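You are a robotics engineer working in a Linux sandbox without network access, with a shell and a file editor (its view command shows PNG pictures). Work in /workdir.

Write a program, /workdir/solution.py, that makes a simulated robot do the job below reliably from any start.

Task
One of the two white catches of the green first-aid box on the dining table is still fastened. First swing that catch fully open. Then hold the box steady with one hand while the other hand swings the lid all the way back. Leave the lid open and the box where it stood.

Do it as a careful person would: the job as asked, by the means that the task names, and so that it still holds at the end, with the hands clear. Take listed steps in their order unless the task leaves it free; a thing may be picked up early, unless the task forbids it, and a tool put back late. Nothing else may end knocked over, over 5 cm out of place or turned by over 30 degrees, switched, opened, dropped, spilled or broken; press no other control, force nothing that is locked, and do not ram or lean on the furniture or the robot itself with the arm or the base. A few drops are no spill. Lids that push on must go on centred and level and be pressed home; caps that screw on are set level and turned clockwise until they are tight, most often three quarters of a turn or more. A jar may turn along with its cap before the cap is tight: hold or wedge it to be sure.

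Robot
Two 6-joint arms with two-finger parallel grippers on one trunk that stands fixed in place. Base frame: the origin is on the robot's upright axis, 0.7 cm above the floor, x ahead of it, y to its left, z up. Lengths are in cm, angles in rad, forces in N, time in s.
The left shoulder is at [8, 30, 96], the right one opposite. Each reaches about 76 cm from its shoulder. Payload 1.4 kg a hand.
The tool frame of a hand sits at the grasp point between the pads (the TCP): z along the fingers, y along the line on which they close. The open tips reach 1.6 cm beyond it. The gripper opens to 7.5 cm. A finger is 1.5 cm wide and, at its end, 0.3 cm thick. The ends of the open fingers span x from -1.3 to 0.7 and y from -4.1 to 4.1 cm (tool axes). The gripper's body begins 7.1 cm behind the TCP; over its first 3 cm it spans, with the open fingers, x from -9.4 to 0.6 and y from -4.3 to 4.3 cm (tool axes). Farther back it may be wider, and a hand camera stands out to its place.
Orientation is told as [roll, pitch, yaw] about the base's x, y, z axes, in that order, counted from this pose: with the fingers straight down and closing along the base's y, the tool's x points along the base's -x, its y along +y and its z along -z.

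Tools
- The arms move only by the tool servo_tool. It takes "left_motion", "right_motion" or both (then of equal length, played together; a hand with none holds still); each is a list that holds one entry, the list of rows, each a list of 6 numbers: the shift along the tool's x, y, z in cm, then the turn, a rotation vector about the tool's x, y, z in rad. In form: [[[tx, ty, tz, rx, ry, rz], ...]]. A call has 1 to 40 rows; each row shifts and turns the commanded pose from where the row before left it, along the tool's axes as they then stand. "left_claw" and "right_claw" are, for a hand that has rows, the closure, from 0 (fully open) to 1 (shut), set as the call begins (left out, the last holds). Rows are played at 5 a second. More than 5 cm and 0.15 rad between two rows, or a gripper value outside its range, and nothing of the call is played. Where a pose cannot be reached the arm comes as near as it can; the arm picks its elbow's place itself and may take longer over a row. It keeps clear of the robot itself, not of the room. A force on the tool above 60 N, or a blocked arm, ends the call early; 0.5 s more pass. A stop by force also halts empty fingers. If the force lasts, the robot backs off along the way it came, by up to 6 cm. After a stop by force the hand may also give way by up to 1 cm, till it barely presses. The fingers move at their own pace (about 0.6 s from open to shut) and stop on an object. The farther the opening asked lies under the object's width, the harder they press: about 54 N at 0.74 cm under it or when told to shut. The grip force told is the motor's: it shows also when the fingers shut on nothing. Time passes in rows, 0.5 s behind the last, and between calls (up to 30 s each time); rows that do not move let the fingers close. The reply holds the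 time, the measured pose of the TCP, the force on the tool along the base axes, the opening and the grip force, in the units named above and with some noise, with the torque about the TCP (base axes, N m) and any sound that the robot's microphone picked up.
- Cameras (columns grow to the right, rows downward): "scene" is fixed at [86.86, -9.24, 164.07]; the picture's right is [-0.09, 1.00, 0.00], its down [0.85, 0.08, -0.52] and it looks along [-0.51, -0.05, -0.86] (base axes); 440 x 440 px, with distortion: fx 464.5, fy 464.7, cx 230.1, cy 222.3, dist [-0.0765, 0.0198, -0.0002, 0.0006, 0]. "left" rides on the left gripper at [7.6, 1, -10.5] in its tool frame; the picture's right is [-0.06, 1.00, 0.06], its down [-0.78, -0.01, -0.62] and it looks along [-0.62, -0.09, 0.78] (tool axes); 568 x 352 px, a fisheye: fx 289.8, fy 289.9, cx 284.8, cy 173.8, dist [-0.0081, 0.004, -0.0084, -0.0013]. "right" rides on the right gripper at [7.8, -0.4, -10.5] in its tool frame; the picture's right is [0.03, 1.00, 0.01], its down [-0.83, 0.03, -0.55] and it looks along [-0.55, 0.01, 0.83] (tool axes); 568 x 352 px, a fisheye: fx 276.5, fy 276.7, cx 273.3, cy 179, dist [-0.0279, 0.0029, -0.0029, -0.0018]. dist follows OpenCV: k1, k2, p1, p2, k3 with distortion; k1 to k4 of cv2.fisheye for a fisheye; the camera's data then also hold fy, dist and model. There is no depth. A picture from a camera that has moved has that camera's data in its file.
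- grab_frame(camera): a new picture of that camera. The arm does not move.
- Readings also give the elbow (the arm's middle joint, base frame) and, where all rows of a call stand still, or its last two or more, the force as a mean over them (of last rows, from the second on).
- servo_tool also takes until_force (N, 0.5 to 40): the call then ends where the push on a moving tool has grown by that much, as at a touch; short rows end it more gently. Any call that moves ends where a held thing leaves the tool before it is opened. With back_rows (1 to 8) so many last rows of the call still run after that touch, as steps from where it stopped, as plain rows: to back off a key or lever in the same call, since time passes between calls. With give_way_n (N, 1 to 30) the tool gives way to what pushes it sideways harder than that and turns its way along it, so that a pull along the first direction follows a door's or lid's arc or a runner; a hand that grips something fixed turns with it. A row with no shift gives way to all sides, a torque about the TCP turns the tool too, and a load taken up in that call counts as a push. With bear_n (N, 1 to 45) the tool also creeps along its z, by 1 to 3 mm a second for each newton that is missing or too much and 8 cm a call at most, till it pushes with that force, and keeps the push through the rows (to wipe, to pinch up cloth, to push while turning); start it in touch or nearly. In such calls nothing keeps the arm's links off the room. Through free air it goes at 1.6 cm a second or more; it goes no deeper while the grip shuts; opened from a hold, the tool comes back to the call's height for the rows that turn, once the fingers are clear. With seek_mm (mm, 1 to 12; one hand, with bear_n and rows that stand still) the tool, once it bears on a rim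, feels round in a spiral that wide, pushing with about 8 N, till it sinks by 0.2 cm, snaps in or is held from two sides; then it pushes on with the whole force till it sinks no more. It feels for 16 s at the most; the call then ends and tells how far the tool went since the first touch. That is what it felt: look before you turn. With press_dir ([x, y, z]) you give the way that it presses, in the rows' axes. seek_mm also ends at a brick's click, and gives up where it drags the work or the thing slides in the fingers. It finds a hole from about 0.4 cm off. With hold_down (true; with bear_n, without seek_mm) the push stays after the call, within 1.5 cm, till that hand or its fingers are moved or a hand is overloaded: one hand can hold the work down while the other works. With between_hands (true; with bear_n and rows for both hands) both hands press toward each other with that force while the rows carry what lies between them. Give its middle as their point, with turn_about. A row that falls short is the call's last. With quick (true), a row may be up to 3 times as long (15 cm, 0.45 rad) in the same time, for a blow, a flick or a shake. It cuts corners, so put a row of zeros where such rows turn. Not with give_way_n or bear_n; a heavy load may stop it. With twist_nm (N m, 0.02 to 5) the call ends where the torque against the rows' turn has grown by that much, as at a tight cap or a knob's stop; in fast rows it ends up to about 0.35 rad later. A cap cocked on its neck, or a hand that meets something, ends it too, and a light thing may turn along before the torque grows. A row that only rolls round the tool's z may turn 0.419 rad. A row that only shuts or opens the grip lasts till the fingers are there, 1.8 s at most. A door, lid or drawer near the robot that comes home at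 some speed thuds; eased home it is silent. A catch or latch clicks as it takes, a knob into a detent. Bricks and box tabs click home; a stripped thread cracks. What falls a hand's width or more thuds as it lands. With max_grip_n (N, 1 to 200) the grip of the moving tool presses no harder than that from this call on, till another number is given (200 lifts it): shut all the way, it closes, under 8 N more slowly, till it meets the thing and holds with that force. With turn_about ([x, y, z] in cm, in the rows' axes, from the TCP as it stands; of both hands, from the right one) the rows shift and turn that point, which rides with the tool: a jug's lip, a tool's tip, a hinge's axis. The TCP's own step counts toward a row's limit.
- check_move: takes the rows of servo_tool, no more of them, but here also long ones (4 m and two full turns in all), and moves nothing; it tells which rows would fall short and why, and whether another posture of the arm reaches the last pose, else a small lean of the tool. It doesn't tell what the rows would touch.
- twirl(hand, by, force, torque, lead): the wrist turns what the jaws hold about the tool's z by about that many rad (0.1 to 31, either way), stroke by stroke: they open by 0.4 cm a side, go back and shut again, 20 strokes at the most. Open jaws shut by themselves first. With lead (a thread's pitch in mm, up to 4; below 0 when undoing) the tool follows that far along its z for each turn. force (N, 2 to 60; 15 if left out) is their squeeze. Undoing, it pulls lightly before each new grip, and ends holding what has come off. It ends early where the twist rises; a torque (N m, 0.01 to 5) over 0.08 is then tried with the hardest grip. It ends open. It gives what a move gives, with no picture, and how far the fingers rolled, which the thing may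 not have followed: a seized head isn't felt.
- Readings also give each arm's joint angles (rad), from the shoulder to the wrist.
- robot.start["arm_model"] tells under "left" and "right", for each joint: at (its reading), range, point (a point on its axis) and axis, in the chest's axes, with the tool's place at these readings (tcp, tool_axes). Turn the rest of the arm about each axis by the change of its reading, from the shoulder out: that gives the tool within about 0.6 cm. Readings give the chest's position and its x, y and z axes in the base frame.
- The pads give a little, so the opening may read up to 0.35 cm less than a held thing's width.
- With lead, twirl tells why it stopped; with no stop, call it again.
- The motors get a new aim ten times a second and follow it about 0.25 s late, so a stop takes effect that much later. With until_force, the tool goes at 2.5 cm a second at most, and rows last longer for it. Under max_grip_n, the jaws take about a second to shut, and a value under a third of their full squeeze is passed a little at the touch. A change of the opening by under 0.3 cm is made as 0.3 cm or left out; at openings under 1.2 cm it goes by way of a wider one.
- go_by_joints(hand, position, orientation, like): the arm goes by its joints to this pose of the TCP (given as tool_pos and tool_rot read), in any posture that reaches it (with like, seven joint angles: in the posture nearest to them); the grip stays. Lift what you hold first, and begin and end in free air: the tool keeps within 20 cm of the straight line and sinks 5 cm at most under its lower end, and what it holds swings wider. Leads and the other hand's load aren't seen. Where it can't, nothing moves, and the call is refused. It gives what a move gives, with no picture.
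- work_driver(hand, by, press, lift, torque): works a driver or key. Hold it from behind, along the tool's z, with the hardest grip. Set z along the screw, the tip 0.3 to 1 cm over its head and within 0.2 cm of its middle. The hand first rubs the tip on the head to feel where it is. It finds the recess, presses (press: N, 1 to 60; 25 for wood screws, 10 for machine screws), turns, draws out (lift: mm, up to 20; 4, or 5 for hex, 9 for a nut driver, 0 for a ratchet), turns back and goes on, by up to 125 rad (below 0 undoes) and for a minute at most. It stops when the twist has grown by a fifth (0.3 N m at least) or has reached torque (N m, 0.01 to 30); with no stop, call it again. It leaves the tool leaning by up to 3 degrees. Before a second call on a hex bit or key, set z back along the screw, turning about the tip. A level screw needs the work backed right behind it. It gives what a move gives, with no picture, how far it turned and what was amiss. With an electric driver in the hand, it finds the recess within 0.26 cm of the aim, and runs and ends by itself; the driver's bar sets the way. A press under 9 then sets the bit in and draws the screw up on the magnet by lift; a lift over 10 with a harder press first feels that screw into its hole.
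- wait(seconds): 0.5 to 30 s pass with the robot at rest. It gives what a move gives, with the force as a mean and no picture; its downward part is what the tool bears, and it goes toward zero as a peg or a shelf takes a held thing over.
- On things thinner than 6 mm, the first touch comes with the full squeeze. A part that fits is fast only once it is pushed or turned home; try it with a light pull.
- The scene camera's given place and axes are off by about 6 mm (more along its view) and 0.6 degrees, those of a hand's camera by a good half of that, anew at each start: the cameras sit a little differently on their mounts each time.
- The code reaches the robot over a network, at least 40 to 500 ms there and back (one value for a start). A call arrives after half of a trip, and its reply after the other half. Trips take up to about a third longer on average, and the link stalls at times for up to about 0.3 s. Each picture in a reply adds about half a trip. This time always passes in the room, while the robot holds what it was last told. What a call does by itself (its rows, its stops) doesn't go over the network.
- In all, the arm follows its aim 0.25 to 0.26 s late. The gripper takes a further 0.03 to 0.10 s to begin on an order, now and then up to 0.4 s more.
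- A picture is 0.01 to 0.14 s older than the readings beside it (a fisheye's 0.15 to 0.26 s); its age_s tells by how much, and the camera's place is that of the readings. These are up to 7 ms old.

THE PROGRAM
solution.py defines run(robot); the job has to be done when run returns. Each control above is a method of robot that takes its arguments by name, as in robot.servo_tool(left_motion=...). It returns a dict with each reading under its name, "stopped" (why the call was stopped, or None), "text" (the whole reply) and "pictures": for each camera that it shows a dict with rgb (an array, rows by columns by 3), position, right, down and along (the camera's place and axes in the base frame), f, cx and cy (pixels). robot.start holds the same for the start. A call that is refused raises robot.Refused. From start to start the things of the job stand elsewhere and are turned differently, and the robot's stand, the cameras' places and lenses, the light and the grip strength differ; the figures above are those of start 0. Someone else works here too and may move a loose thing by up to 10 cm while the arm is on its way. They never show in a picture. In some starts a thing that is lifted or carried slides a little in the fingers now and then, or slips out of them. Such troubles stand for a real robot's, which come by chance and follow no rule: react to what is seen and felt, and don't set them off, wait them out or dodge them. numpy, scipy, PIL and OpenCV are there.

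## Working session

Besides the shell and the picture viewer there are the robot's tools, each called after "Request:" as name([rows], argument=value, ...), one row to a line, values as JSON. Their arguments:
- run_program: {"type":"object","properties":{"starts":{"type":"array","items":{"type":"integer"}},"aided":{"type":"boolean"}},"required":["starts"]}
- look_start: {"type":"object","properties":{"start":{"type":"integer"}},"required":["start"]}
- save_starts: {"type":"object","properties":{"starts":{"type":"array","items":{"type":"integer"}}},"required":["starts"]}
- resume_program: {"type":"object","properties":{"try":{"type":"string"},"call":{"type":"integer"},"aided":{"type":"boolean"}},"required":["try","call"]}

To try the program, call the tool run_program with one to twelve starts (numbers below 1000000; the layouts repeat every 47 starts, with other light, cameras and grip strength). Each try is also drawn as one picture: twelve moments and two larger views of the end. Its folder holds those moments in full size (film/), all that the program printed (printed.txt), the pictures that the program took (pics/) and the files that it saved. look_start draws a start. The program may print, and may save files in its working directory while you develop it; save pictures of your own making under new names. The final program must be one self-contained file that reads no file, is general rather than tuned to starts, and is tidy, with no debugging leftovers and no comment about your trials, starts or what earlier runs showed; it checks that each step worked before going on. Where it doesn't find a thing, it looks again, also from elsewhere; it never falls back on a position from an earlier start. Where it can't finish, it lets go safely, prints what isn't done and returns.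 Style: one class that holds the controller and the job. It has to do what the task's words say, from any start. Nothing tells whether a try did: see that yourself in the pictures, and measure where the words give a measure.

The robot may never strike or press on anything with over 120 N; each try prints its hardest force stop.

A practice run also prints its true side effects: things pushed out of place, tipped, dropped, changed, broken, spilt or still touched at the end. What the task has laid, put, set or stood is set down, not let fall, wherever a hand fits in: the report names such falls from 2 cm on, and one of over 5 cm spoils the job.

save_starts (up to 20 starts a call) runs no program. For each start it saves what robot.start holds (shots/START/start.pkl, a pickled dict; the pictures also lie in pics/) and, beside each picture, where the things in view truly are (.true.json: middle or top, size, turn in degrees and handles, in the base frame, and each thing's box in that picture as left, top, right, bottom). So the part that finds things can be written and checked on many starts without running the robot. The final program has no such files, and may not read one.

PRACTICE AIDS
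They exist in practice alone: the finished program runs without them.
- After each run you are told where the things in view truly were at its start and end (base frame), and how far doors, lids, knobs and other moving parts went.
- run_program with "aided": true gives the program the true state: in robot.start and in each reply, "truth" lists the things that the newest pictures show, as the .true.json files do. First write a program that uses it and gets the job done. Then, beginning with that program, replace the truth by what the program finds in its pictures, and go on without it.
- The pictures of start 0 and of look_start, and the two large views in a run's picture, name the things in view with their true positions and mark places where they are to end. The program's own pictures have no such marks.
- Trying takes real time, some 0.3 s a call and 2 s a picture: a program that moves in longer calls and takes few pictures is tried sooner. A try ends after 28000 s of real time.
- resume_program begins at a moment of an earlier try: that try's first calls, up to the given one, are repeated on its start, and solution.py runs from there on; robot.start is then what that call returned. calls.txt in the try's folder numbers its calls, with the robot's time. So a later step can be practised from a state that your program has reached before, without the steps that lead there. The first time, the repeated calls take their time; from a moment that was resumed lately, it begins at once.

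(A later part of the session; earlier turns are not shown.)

View /tmp/m0.png

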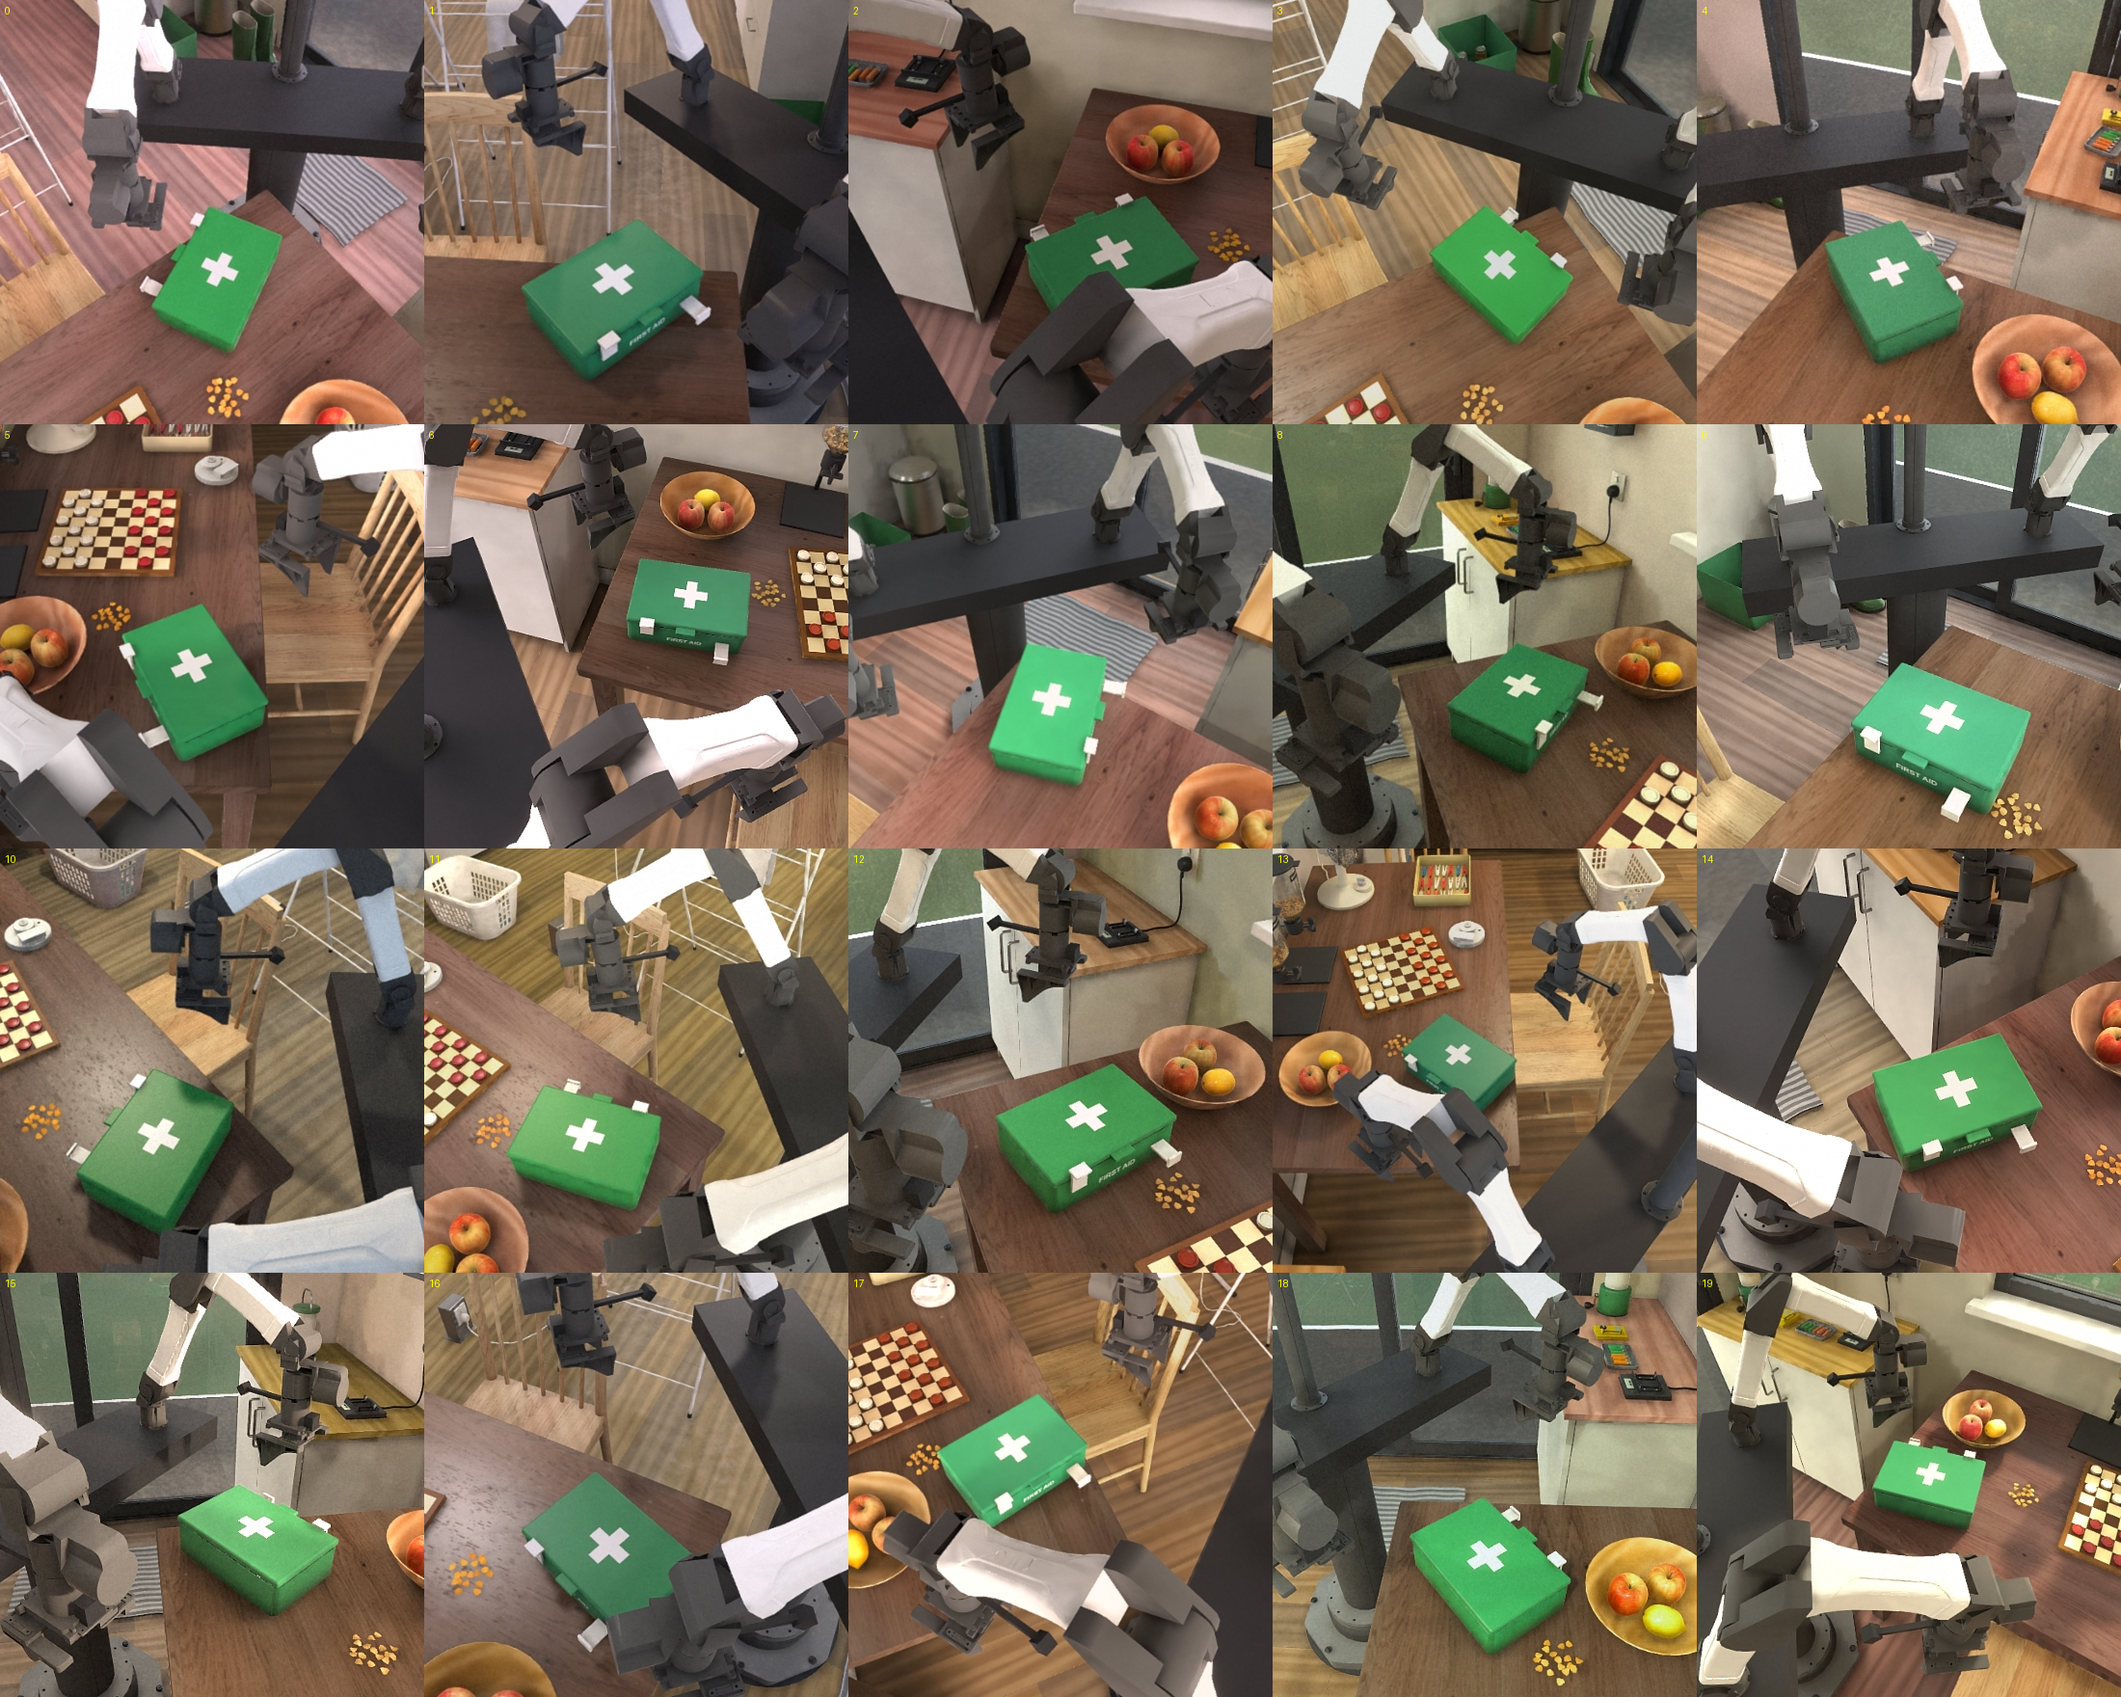

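View /tmp/m20.png

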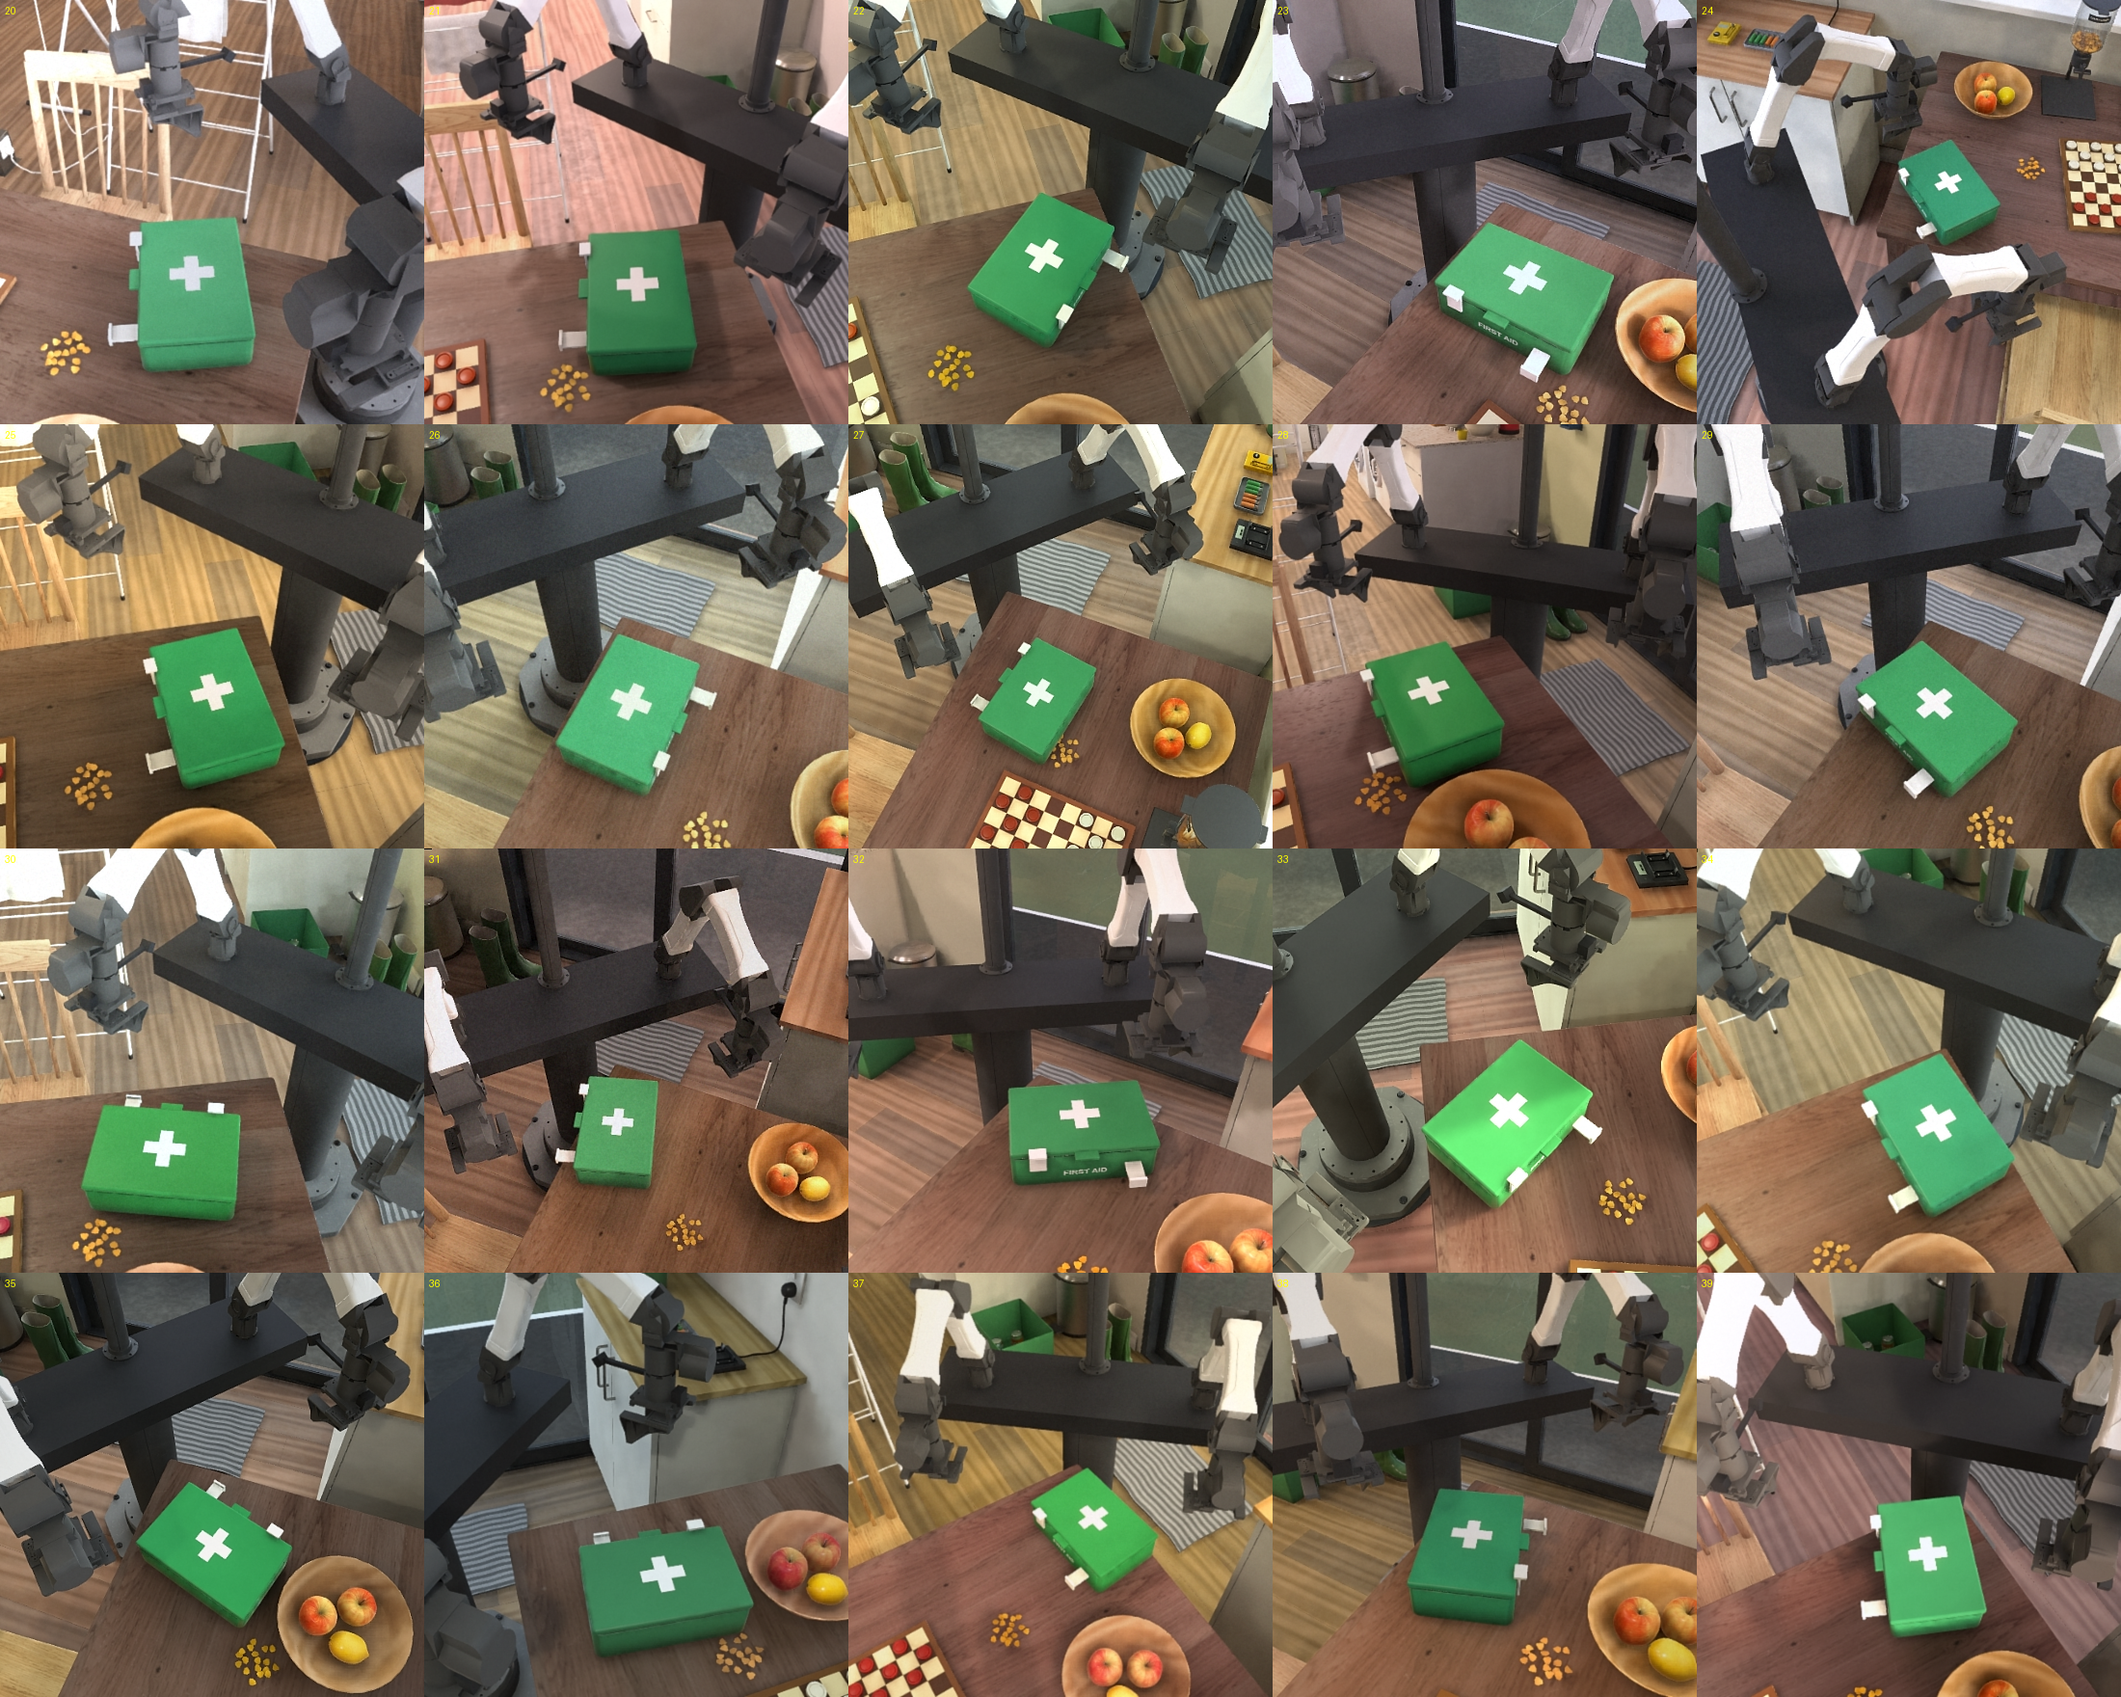

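```bash
mkdir -p /workdir/dev; cd /workdir/dev; cat > kin.py <<'E'
import numpy as np, pickle, json
from scipy.spatial.transform import Rotation as Rot
DOWN=np.diag([-1.,1,-1])
def unit(v):
    v=np.asarray(v,float); return v/np.linalg.norm(v,axis=-1,keepdims=True)
def pose(R=np.eye(3),p=(0,0,0)):
    T=np.eye(4);T[:3,:3]=R;T[:3,3]=p;return T
def rv(v): return Rot.from_rotvec(v).as_matrix()
inv=np.linalg.inv
def app(T,p): return np.asarray(p,float)@T[:3,:3].T+T[:3,3]
def tool(r,h): return pose(Rot.from_euler('xyz',r[h+'_tool_rot']).as_matrix()@DOWN,r[h+'_tool_pos'])
def frame(z,x):
    z=unit(z);x=np.asarray(x,float);x=unit(x-z*(x@z));return np.c_[x,np.cross(z,x),z]
def fk(m,q,chest=(0,0,96)):
    T=np.eye(4)
    for p,a,q0,qi in zip(m['point'],m['axis'],m['at'],q):
        R=rv(np.array(a)*(qi-q0));T=T@pose(R,p-R@p)
    return pose(p=chest)@T@pose(np.array(m['tool_axes']).T,m['tcp'])
def ik(h,T):
    s=1 if h=='left' else -1
    R=T[...,:3,:3];W=T[...,:3,3]+R@np.array([-4.4,0,-16.65])-[6,30*s,96]
    a=np.arctan2(W[...,1],W[...,0]);e=np.stack([np.cos(a),np.sin(a),0*a],-1);n=np.stack([-np.sin(a),np.cos(a),0*a],-1)
    z=R[...,2];x=R[...,0]
    side=np.arcsin(np.clip((z*n).sum(-1),-1,1));dip=np.arctan2(-z[...,2],(z*e).sum(-1))
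    r=np.hypot(W[...,0],W[...,1])-2-7.39*np.cos(dip);hh=W[...,2]+7.39*np.sin(dip)
    D=np.hypot(r,hh);L1,L2=26.4,25.22
    up=np.arctan2(hh,r)+np.arccos(np.clip((L1**2+D**2-L2**2)/(2*L1*D),-1,1))
    bend=np.pi-np.arccos(np.clip((L1**2+L2**2-D**2)/(2*L1*L2),-1,1))
    a5=e*np.sin(dip)[...,None]+np.array([0,0,1.])*np.cos(dip)[...,None]
    roll=np.arctan2((np.cross(-a5,x)*z).sum(-1),(-a5*x).sum(-1))
    return np.stack([-s*a,np.pi/2-up,0*a,bend+0.242,dip+up-bend-0.242,np.pi/2+s*side,-s*roll],-1),D
E
cat > t1.py <<'E'
from kin import *
for s in [0,5,6]:
  d=pickle.load(open(f'../shots/{s}/start.pkl','rb'))
  for h in ['left','right']:
    m=d['arm_model'][h]
    print(np.round(ik(h,tool(d,h))[0]-m['at'],3))
    for k in range(2):
        q=np.array(m['at'])+np.random.uniform(-.7,.7,7);q[2]=0
        print('  ',np.round(ik(h,fk(m,q))[0]-q,3))
E
python3 t1.py
cat > base.py <<'E'
class Base:
    def __init__(s,robot):
        s.r=robot;s.last=robot.start;s.cmd={h:tool(s.last,h) for h in('left','right')};s.log=[];s.T={}
        s.note(s.last)
    def note(s,r):
        for t in r.get('truth',[]) or []: s.T[t['name']]=t
    def boxT(s):
        b=s.T['first-aid box'];a=-unit(s.T['first-aid box lid']['axis'])
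        return pose(frame([0,0,1],a),b['centre'][:2]+[b['foot_top_z'][0]])
    def rows(s,h,goals,step=3,turn=.12):
        out=[];A=s.cmd[h]
        for G in goals:
            w=Rot.from_matrix(A[:3,:3].T@G[:3,:3]).as_rotvec();d=G[:3,3]-A[:3,3]
            n=int(max(1,np.ceil(np.linalg.norm(d)/step),np.ceil(np.linalg.norm(w)/turn)));P=A
            for i in range(1,n+1):
                Q=pose(A[:3,:3]@rv(w*i/n),A[:3,3]+d*i/n);D=inv(P)@Q
                out.append(D[:3,3].tolist()+Rot.from_matrix(D[:3,:3]).as_rotvec().tolist());P=Q
            A=G
        return out
    def move(s,h,goals,claw=None,step=3,rest=1,**kw):
        rows=s.rows(h,goals,step)+[[0.]*6]*rest
        if claw is not None: kw[h+'_claw']=claw
        for i in range(0,len(rows),40):
            s.last=s.r.servo_tool(**{h+'_motion':[rows[i:i+40]]},**kw)
        if goals: s.cmd[h]=goals[-1]
        s.report(h)
        return s.last
    def report(s,h):
        r=s.last;M=tool(r,h);C=s.cmd[h];s.note(r)
        print(h,'t',r['clock'],'err',np.round(M[:3,3]-C[:3,3],2),np.round(Rot.from_matrix(M[:3,:3]@C[:3,:3].T).as_rotvec(),3),'dq',np.round(r[h+'_joint angles']-ik(h,C)[0],3),'F',r[h+'_wrist_force'],'w',r[h+'_grip_width'],r[h+'_gripper_force'],r['stopped'])
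    def snap(s,c):
        r=s.r.grab_frame(camera=c);s.note(r)
        s.log.append(dict(cam=c,pic=dict(r['pictures'][c]),read={k:v for k,v in r.items() if k!='pictures'},last={k:v for k,v in s.last.items() if k!='pictures'},T=dict(s.T)))
        pickle.dump(s.log,open('log.pkl','wb'))
        return r
E
cat > e1.py <<'E'
import time
def run(robot):
    s=Base(robot);B=s.boxT();print(B)
    def P(p,z,x): return B@pose(frame(z,x),p)
    t=time.time()
    r=s.move('right',[pose(p=[0,0,5])@s.cmd['right']]);print(r['text'],r.keys(),type(r['pictures']),list(r['pictures']),time.time()-t)
    s.move('right',[]);s.move('right',[])
    for G in [P([-8,-10,13],[0,0,-1],[0,-1,0]),P([-8,-12,12],[0,.5,-1],[0,-1,0]),P([-8,-10,12],[0,0,-1],[-1,0,0]),P([0,-10,12],[0,0,-1],[-1,0,0]),P([0,-13,9],[0,.3,-1],[0,-1,0]),P([8,-12,11],[0,0,-1],[-1,0,0]),P([8,-16,7],[0,.4,-1],[0,-1,0]),P([-8,-14,6],[0,.5,-1],[0,-1,0]),P([-16,-14,12],[.2,.2,-1],[-1,-1,0]),P([-16,-9.5,5],[.4,0,-1],[-1,0,0]),P([-16,-9.5,14],[.4,0,-1],[-1,0,0])]:
        print(np.round(ik('right',G)[0],2))
        s.move('right',[G]);r=s.snap('right')
    print(r['text'],r.keys())
    s.move('right',[pose(DOWN,[40,-12,98])]);s.snap('scene')
    s.move('left',[pose(frame([0,-.7,-.7],[0,1,0]),[42,5,101])]);s.snap('left')
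    s.move('right',[],claw=1,rest=4);s.snap('left');s.snap('right')
    s.move('right',[pose(frame([0,0,-1],[0,-1,0]),[42,-16,98])]);s.snap('left')
    s.move('right',[],claw=0,rest=4);s.snap('left');s.snap('scene')
    print(time.time()-t)
E
cat kin.py base.py e1.py > ../solution.py
```

```text
[ 0.     0.    -0.     0.001 -0.001  0.001 -0.   ]
   [-0.     0.     0.     0.002 -0.001 -0.    -0.   ]
   [ 0.     0.     0.     0.001 -0.001  0.     0.   ]
[ 0.    -0.001 -0.     0.002 -0.001  0.001  0.001]
   [-0.     0.     0.     0.001 -0.001  0.     0.   ]
   [ 0.     0.001 -0.     0.001 -0.001 -0.     0.   ]
[ 0.     0.001  0.     0.001 -0.001 -0.001 -0.   ]
   [-0.    -0.    -0.     0.002 -0.001 -0.    -0.   ]
   [-0.     0.    -0.     0.001 -0.001 -0.    -0.   ]
[ 0.     0.001  0.     0.    -0.001 -0.001 -0.   ]
   [ 0.     0.     0.     0.001 -0.001 -0.     0.   ]
   [ 0.     0.    -0.     0.001 -0.002  0.     0.   ]
[-0.     0.     0.     0.001 -0.002  0.     0.   ]
   [-0.    -0.    -0.     0.002 -0.002 -0.    -0.   ]
   [ 0.     0.     0.     0.001 -0.001  0.     0.   ]
[ 0.    -0.001 -0.     0.001 -0.001  0.001  0.001]
   [ 0.     0.    -0.     0.001 -0.001 -0.     0.   ]
   [ 0.     0.    -0.     0.001 -0.001  0.     0.   ]
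```

Request:
run_program(starts=[0], aided=true)

```text
start 0: the program ran to its end; ended at 55 s after 37 calls; force stops 0; side effects: none; picture: runs/003_start0/film.png
truly, at the start (base frame, cm): first-aid box left catch middle [39.4, -18.5, 81.8], turned to 0.0 degrees (shut 0.0, open 90.0); first-aid box middle [50.0, -12.9, 77.8], turned -21.0 degrees; first-aid box lid middle [50.0, -13.0, 82.0], turned to -0.0 degrees (shut 0.0, open 100.0); first-aid box right catch middle [53.4, -26.7, 79.0], turned to 90.0 degrees (shut 0.0, open 90.0); saline bottle middle [42.8, -14.5, 77.6], turned -21.0 degrees; saline bottle middle [39.7, -13.3, 77.6], turned -21.0 degrees; bandage roll middle [47.4, -7.3, 77.2]; bandage roll middle [43.1, -5.6, 77.2]; plaster pack middle [56.7, -12.2, 75.9], turned -18.0 degrees; right charger bay spring contact middle [43.3, 61.0, 83.5], slid to -0.0 (shut 0.0, open 0.3); battery charger middle [42.8, 64.6, 82.8], turned -48.0 degrees; draughts piece middle [78.4, -29.6, 75.9], turned 125.0 degrees; draughts piece middle [79.0, -24.4, 75.9], turned 125.0 degrees; apple middle [76.7, 9.7, 78.9], turned 137.0 degrees
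truly, at the end (base frame, cm): first-aid box left catch middle [39.3, -18.5, 81.8], turned to 0.0 degrees (shut 0.0, open 90.0); first-aid box middle [50.0, -12.9, 77.8], turned -21.0 degrees; first-aid box lid middle [49.9, -13.0, 82.0], turned to -0.0 degrees (shut 0.0, open 100.0); first-aid box right catch middle [53.3, -26.7, 79.0], turned to 90.0 degrees (shut 0.0, open 90.0); apple middle [76.7, 9.7, 78.9], turned 137.0 degrees; draughts piece middle [79.0, -24.4, 75.9], turned 125.0 degrees; draughts piece middle [78.4, -29.6, 75.9], turned 125.0 degrees
truly, parts that move: first-aid box left catch turns from 0 (shut) to 90 (open) degrees: 0 at the start, 0 to 0 on the way, 0 at the end; first-aid box lid turns from 0 (shut) to 100 (open) degrees: -0 at the start, -0 to -0 on the way, -0 at the end; first-aid box right catch turns from 0 (shut) to 90 (open) degrees: 90 at the start, 90 to 90 on the way, 90 at the end; right charger bay spring contact slides from 0 (shut) to 3 (open) mm: -0 at the start, -0 to -0 on the way, -0 at the end
7 1.57 0.59]
right t 12.7 err [-0.16  0.21  0.2 ] [ 0.004 -0.004  0.009] dq [ 0.006 -0.01   0.     0.007 -0.001 -0.004 -0.004] F [-3.4, -0.8, -1.1] w 7.5 0.1 None
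[0.14 0.77 0.   1.24 1.14 1.57 0.49]
right t 14.6 err [-0.17  0.28  0.31] [ 0.002 -0.008  0.002] dq [ 0.007 -0.016  0.     0.015 -0.005 -0.002  0.005] F [-6.3, -0.5, -0.1] w 7.5 0.1 None
[ 0.11  0.55  0.    1.71  0.75  1.31 -1.09]
right t 18.8 err [-0.08  0.   -0.4 ] [-0.009  0.012 -0.002] dq [ 0.004  0.015  0.    -0.009  0.006  0.008  0.006] F [5.1, -0.2, -0.6] w 7.5 0.0 None
[0.03 1.19 0.   0.49 1.47 1.57 0.39]
right t 22.9 err [0.18 0.23 0.49] [ 0.005 -0.015  0.016] dq [ 0.003 -0.013  0.     0.004 -0.006 -0.004 -0.011] F [4.5, 0.5, 2.1] w 7.5 0.0 None
[-0.06  0.79 -0.    1.38  0.85  1.21 -1.25]
right t 27.1 err [-0.18  0.07 -0.61] [-0.01   0.016 -0.002] dq [ 0.005  0.015  0.    -0.005  0.003  0.01   0.008] F [5.3, 0.6, -1.2] w 7.5 0.1 None
[ 0.11  0.31  0.    2.23  0.38  1.16 -1.05]
right t 29.7 err [-0.11 -0.32 -0.22] [-0.006  0.007  0.001] dq [-0.006  0.007  0.    -0.002  0.007  0.003 -0.009] F [1.9, -1.0, -0.2] w 7.5 0.1 None
[ 0.38 -0.03  0.    2.32  0.57  1.56 -0.05]
right t 32.5 err [-0.22 -0.05 -0.47] [0.003 0.005 0.003] dq [-0.003  0.006  0.     0.014 -0.015 -0.007 -0.004] F [1.1, -1.0, -2.4] w 7.5 0.1 None
[0.55 0.25 0.   2.36 0.29 1.87 0.87]
right t 35.2 err [-0.42 -0.09  0.08] [0.001 0.007 0.003] dq [ 0.001 -0.009  0.     0.008  0.008 -0.005 -0.002] F [-1.7, -3.1, 0.6] w 7.5 0.0 None
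[0.55 0.03 0.   2.18 0.69 1.87 0.87]
right t 37.1 err [-0.32 -0.15 -0.76] [-0.004  0.017  0.004] dq [-0.001  0.011  0.     0.017 -0.015 -0.005 -0.003] F [-0.1, -0.4, -2.4] w 7.5 0.0 None
taken dict_keys(['stopped', 'text', 'taken', 'truth', 'pictures'])
right t 39.5 err [-0.03  0.14  0.27] [-0.005 -0.007 -0.004] dq [ 0.005 -0.002  0.    -0.009  0.008  0.007  0.011] F [-6.1, -3.0, -3.0] w 7.5 0.1 None
left t 43.8 err [ 0.13  0.26 -0.08] [ 0.005 -0.006  0.006] dq [-0.004 -0.004  0.     0.007 -0.007  0.007  0.   ] F [-3.9, 1.4, -2.6] w 7.5 0.0 None
right t 46.1 err [0.   0.16 0.31] [-0.    -0.005 -0.002] dq [ 0.004  0.001  0.    -0.016  0.012  0.002  0.007] F [-2.8, -0.8, -1.8] w 0.0 37.9 None
right t 50.6 err [-0.07 -0.11 -0.47] [-0.007  0.009 -0.007] dq [-0.001  0.005  0.     0.009 -0.004  0.003  0.007] F [2.5, 1.4, -0.6] w 0.0 37.3 None
right t 53.8 err [-0.06 -0.15 -0.49] [-0.009  0.009 -0.009] dq [-0.001  0.007  0.     0.009 -0.004  0.003  0.007] F [-0.4, -0.6, -0.6] w 7.48 0.1 None
83.26144337654114
```

```bash
cd /workdir; head -50 runs/003_start0/printed.txt; ls runs/003_start0 runs/003_start0/pics; head -20 runs/003_start0/calls.txt; cat > dev/mont.py <<'E'
import sys,pickle,cv2,numpy as np
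def mont(ims,out,cols=3,sc=1.25,labels=None):
    ims=[cv2.resize(i,None,fx=sc,fy=sc,interpolation=cv2.INTER_CUBIC) for i in ims]
    H=max(i.shape[0] for i in ims);W=max(i.shape[1] for i in ims);rows=-(-len(ims)//cols)
    M=np.zeros((H*rows,W*cols,3),np.uint8)
    for k,i in enumerate(ims):
        i=np.ascontiguousarray(i);cv2.putText(i,str(labels[k] if labels else k),(4,18),0,.6,(255,255,0),2)
        M[H*(k//cols):H*(k//cols)+i.shape[0],W*(k%cols):W*(k%cols)+i.shape[1]]=i
    cv2.imwrite(out,M[...,::-1])
if __name__=='__main__':
    L=pickle.load(open(sys.argv[1]+'/log.pkl','rb'))
    idx=eval(sys.argv[2]) if len(sys.argv)>2 else range(len(L))
    idx=[i for i in idx if i<len(L)]
    mont([L[i]['pic']['rgb'] for i in idx],'/tmp/m.jpg',int(sys.argv[3]) if len(sys.argv)>3 else 3,float(sys.argv[4]) if len(sys.argv)>4 else 1,list(idx))
E
python3 dev/mont.py runs/003_start0 "[0,1,2,3,4,5,6,7,8,9,10,14]" 3 1.2
```

```text
[[  0.93714605   0.34893736   0.          50.        ]
 [ -0.34893736   0.93714605   0.         -12.9       ]
 [ -0.          -0.           1.          74.3       ]
 [  0.           0.           0.           1.        ]]
right t 1.3 err [-0.18  0.01 -0.53] [-0.     0.014  0.002] dq [ 0.001  0.009  0.     0.008 -0.003  0.    -0.001] F [-2.5, 0.4, -2.4] w 7.5 0.1 None
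clock: 1.3
left_tool_pos: [39.75, 29.95, 88.53]
left_tool_rot: [0.007, -0.002, -0.01]
left_wrist_force: [1.1, -0.6, -1.6]
left_moment: [-0.05, 0.0, -0.02]
left_grip_width: 7.5
left_gripper_force: 0.1
left_joint angles: [0.005, 0.466, 0.0, 1.627, 1.045, 1.578, -0.005]
left_elbow: [19.89, 29.88, 119.6]
right_tool_pos: [39.51, -29.95, 92.96]
right_tool_rot: [0.005, 0.012, 0.005]
right_wrist_force: [-2.5, 0.4, -2.4]
right_moment: [0.02, -0.04, 0.01]
right_grip_width: 7.5
right_gripper_force: 0.1
right_joint angles: [0.0, 0.436, 0.0, 1.492, 1.225, 1.566, -0.005]
right_elbow: [19.2, -30.0, 119.92]
right joints allow a turn about the tool's z of: [2.094, -2.094]
chest position: [-0.01, -0.02, 96.02]
chest axes: [[1.0, 0.0, 0.0], [0.0, 1.0, 0.0], [0.0, 0.0, 1.0]] dict_keys(['stopped', 'text', 'clock', 'left_tool_pos', 'left_tool_rot', 'left_wrist_force', 'left_moment', 'left_grip_width', 'left_gripper_force', 'left_joint angles', 'left_elbow', 'right_tool_pos', 'right_tool_rot', 'right_wrist_force', 'right_moment', 'right_grip_width', 'right_gripper_force', 'right_joint angles', 'right_elbow', "right joints allow a turn about the tool's z of", 'chest position', 'chest axes', 'truth', 'pictures']) <class 'dict'> [] 1.8001813888549805
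right t 2.2 err [-0.17  0.   -0.53] [-0.     0.014  0.001] dq [ 0.001  0.009  0.     0.008 -0.005  0.    -0.001] F [-0.5, 0.3, -2.5] w 7.5 0.1 None
right t 3.2 err [-0.17  0.   -0.53] [-0.     0.014  0.001] dq [ 0.001  0.009  0.     0.008 -0.005  0.    -0.001] F [-0.2, 0.3, -2.0] w 7.5 0.2 None
[ 0.4   0.46  0.    1.69  0.99  1.57 -0.81]
right t 6.4 err [ 0.09 -0.05  0.41] [ 0.006 -0.012 -0.008] dq [-0.005 -0.015  0.    -0.     0.    -0.002  0.005] F [-0.2, 0.0, 1.7] w 7.5 0.0 None
[ 0.17  0.2   0.    2.08  0.61  1.17 -0.99]
right t 8.6 err [-0.12 -0.01 -0.22] [-0.004  0.012  0.002] dq [ 0.002  0.01   0.    -0.006  0.008  0.002  0.001] F [3.7, -0.7, -0.5] w 7.5 0.0 None
[0.24 0.5  0.   1.67 0.97 1.57 0.59]
right t 12.7 err [-0.16  0.21  0.2 ] [ 0.004 -0.004  0.009] dq [ 0.006 -0.01   0.     0.007 -0.001 -0.004 -0.004] F [-3.4, -0.8, -1.1] w 7.5 0.1 None
[0.14 0.77 0.   1.24 1.14 1.57 0.49]
right t 14.6 err [-0.17  0.28  0.31] [ 0.002 -0.008  0.002] dq [ 0.007 -0.016  0.     0.015 -0.005 -0.002  0.005] F [-6.3, -0.5, -0.1] w 7.5 0.1 None
[ 0.11  0.55  0.    1.71  0.75  1.31 -1.09]
right t 18.8 err [-0.08  0.   -0.4 ] [-0.009  0.012 -0.002] dq [ 0.004  0.015  0.    -0.009  0.006  0.008  0.006] F [5.1, -0.2, -0.6] w 7.5 0.0 None
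[0.03 1.19 0.   0.49 1.47 1.57 0.39]
right t 22.9 err [0.18 0.23 0.49] [ 0.005 -0.015  0.016] dq [ 0.003 -0.013  0.     0.004 -0.006 -0.004 -0.011] F [4.5, 0.5, 2.1] w 7.5 0.0 None
[-0.06  0.79 -0.    1.38  0.85  1.21 -1.25]
right t 27.1 err [-0.18  0.07 -0.61] [-0.01   0.016 -0.002] dq [ 0.005  0.015  0.    -0.005  0.003  0.01   0.008] F [5.3, 0.6, -1.2] w 7.5 0.1 None
[ 0.11  0.31  0.    2.23  0.38  1.16 -1.05]
right t 29.7 err [-0.11 -0.32 -0.22] [-0.006  0.007  0.001] dq [-0.006  0.007  0.    -0.002  0.007  0.003 -0.009] F [1.9, -1.0, -0.2] w 7.5 0.1 None
[ 0.38 -0.03  0.    2.32  0.57  1.56 -0.05]
right t 32.5 err [-0.22 -0.05 -0.47] [0.003 0.005 0.003] dq [-0.003  0.006  0.     0.014 -0.015 -0.007 -0.004] F [1.1, -1.0, -2.4] w 7.5 0.1 None
[0.55 0.25 0.   2.36 0.29 1.87 0.87]
right t 35.2 err [-0.42 -0.09  0.08] [0.001 0.007 0.003] dq [ 0.001 -0.009  0.     0.008  0.008 -0.005 -0.002] F [-1.7, -3.1, 0.6] w 7.5 0.0 None
[0.55 0.03 0.   2.18 0.69 1.87 0.87]
right t 37.1 err [-0.32 -0.15 -0.76] [-0.004  0.017  0.004] dq [-0.001  0.011  0.     0.017 -0.015 -0.005 -0.003] F [-0.1, -0.4, -2.4] w 7.5 0.0 None
taken dict_keys(['stopped', 'text', 'taken', 'truth', 'pictures'])
runs/003_start0:
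calls.txt
film
film.png
log.pkl
pics
printed.txt
solution.py

runs/003_start0/pics:
000_left.json
000_left.png
000_right.json
000_right.png
000_scene.json
000_scene.png
006_right.json
006_right.png
008_right.json
008_right.png
011_right.json
011_right.png
013_right.json
013_right.png
016_right.json
016_right.png
018_right.json
018_right.png
021_right.json
021_right.png
023_right.json
023_right.png
026_right.json
026_right.png
028_right.json
028_right.png
030_right.json
030_right.png
033_scene.json
033_scene.png
035_left.json
035_left.png
038_left.json
038_left.png
039_right.json
039_right.png
041_left.json
041_left.png
044_left.json
044_left.png
045_scene.json
045_scene.png
1 1.3 s servo_tool
2 2.2 s servo_tool
3 3.2 s servo_tool
4 6.4 s servo_tool
5 6.7 s grab_frame
6 8.6 s servo_tool
7 8.8 s grab_frame
8 12.7 s servo_tool
9 12.9 s grab_frame
10 14.6 s servo_tool
11 14.9 s grab_frame
12 18.8 s servo_tool
13 19.1 s grab_frame
14 22.9 s servo_tool
15 23.2 s grab_frame
16 27.1 s servo_tool
17 27.4 s grab_frame
18 29.7 s servo_tool
19 30.0 s grab_frame
20 32.5 s servo_tool
```

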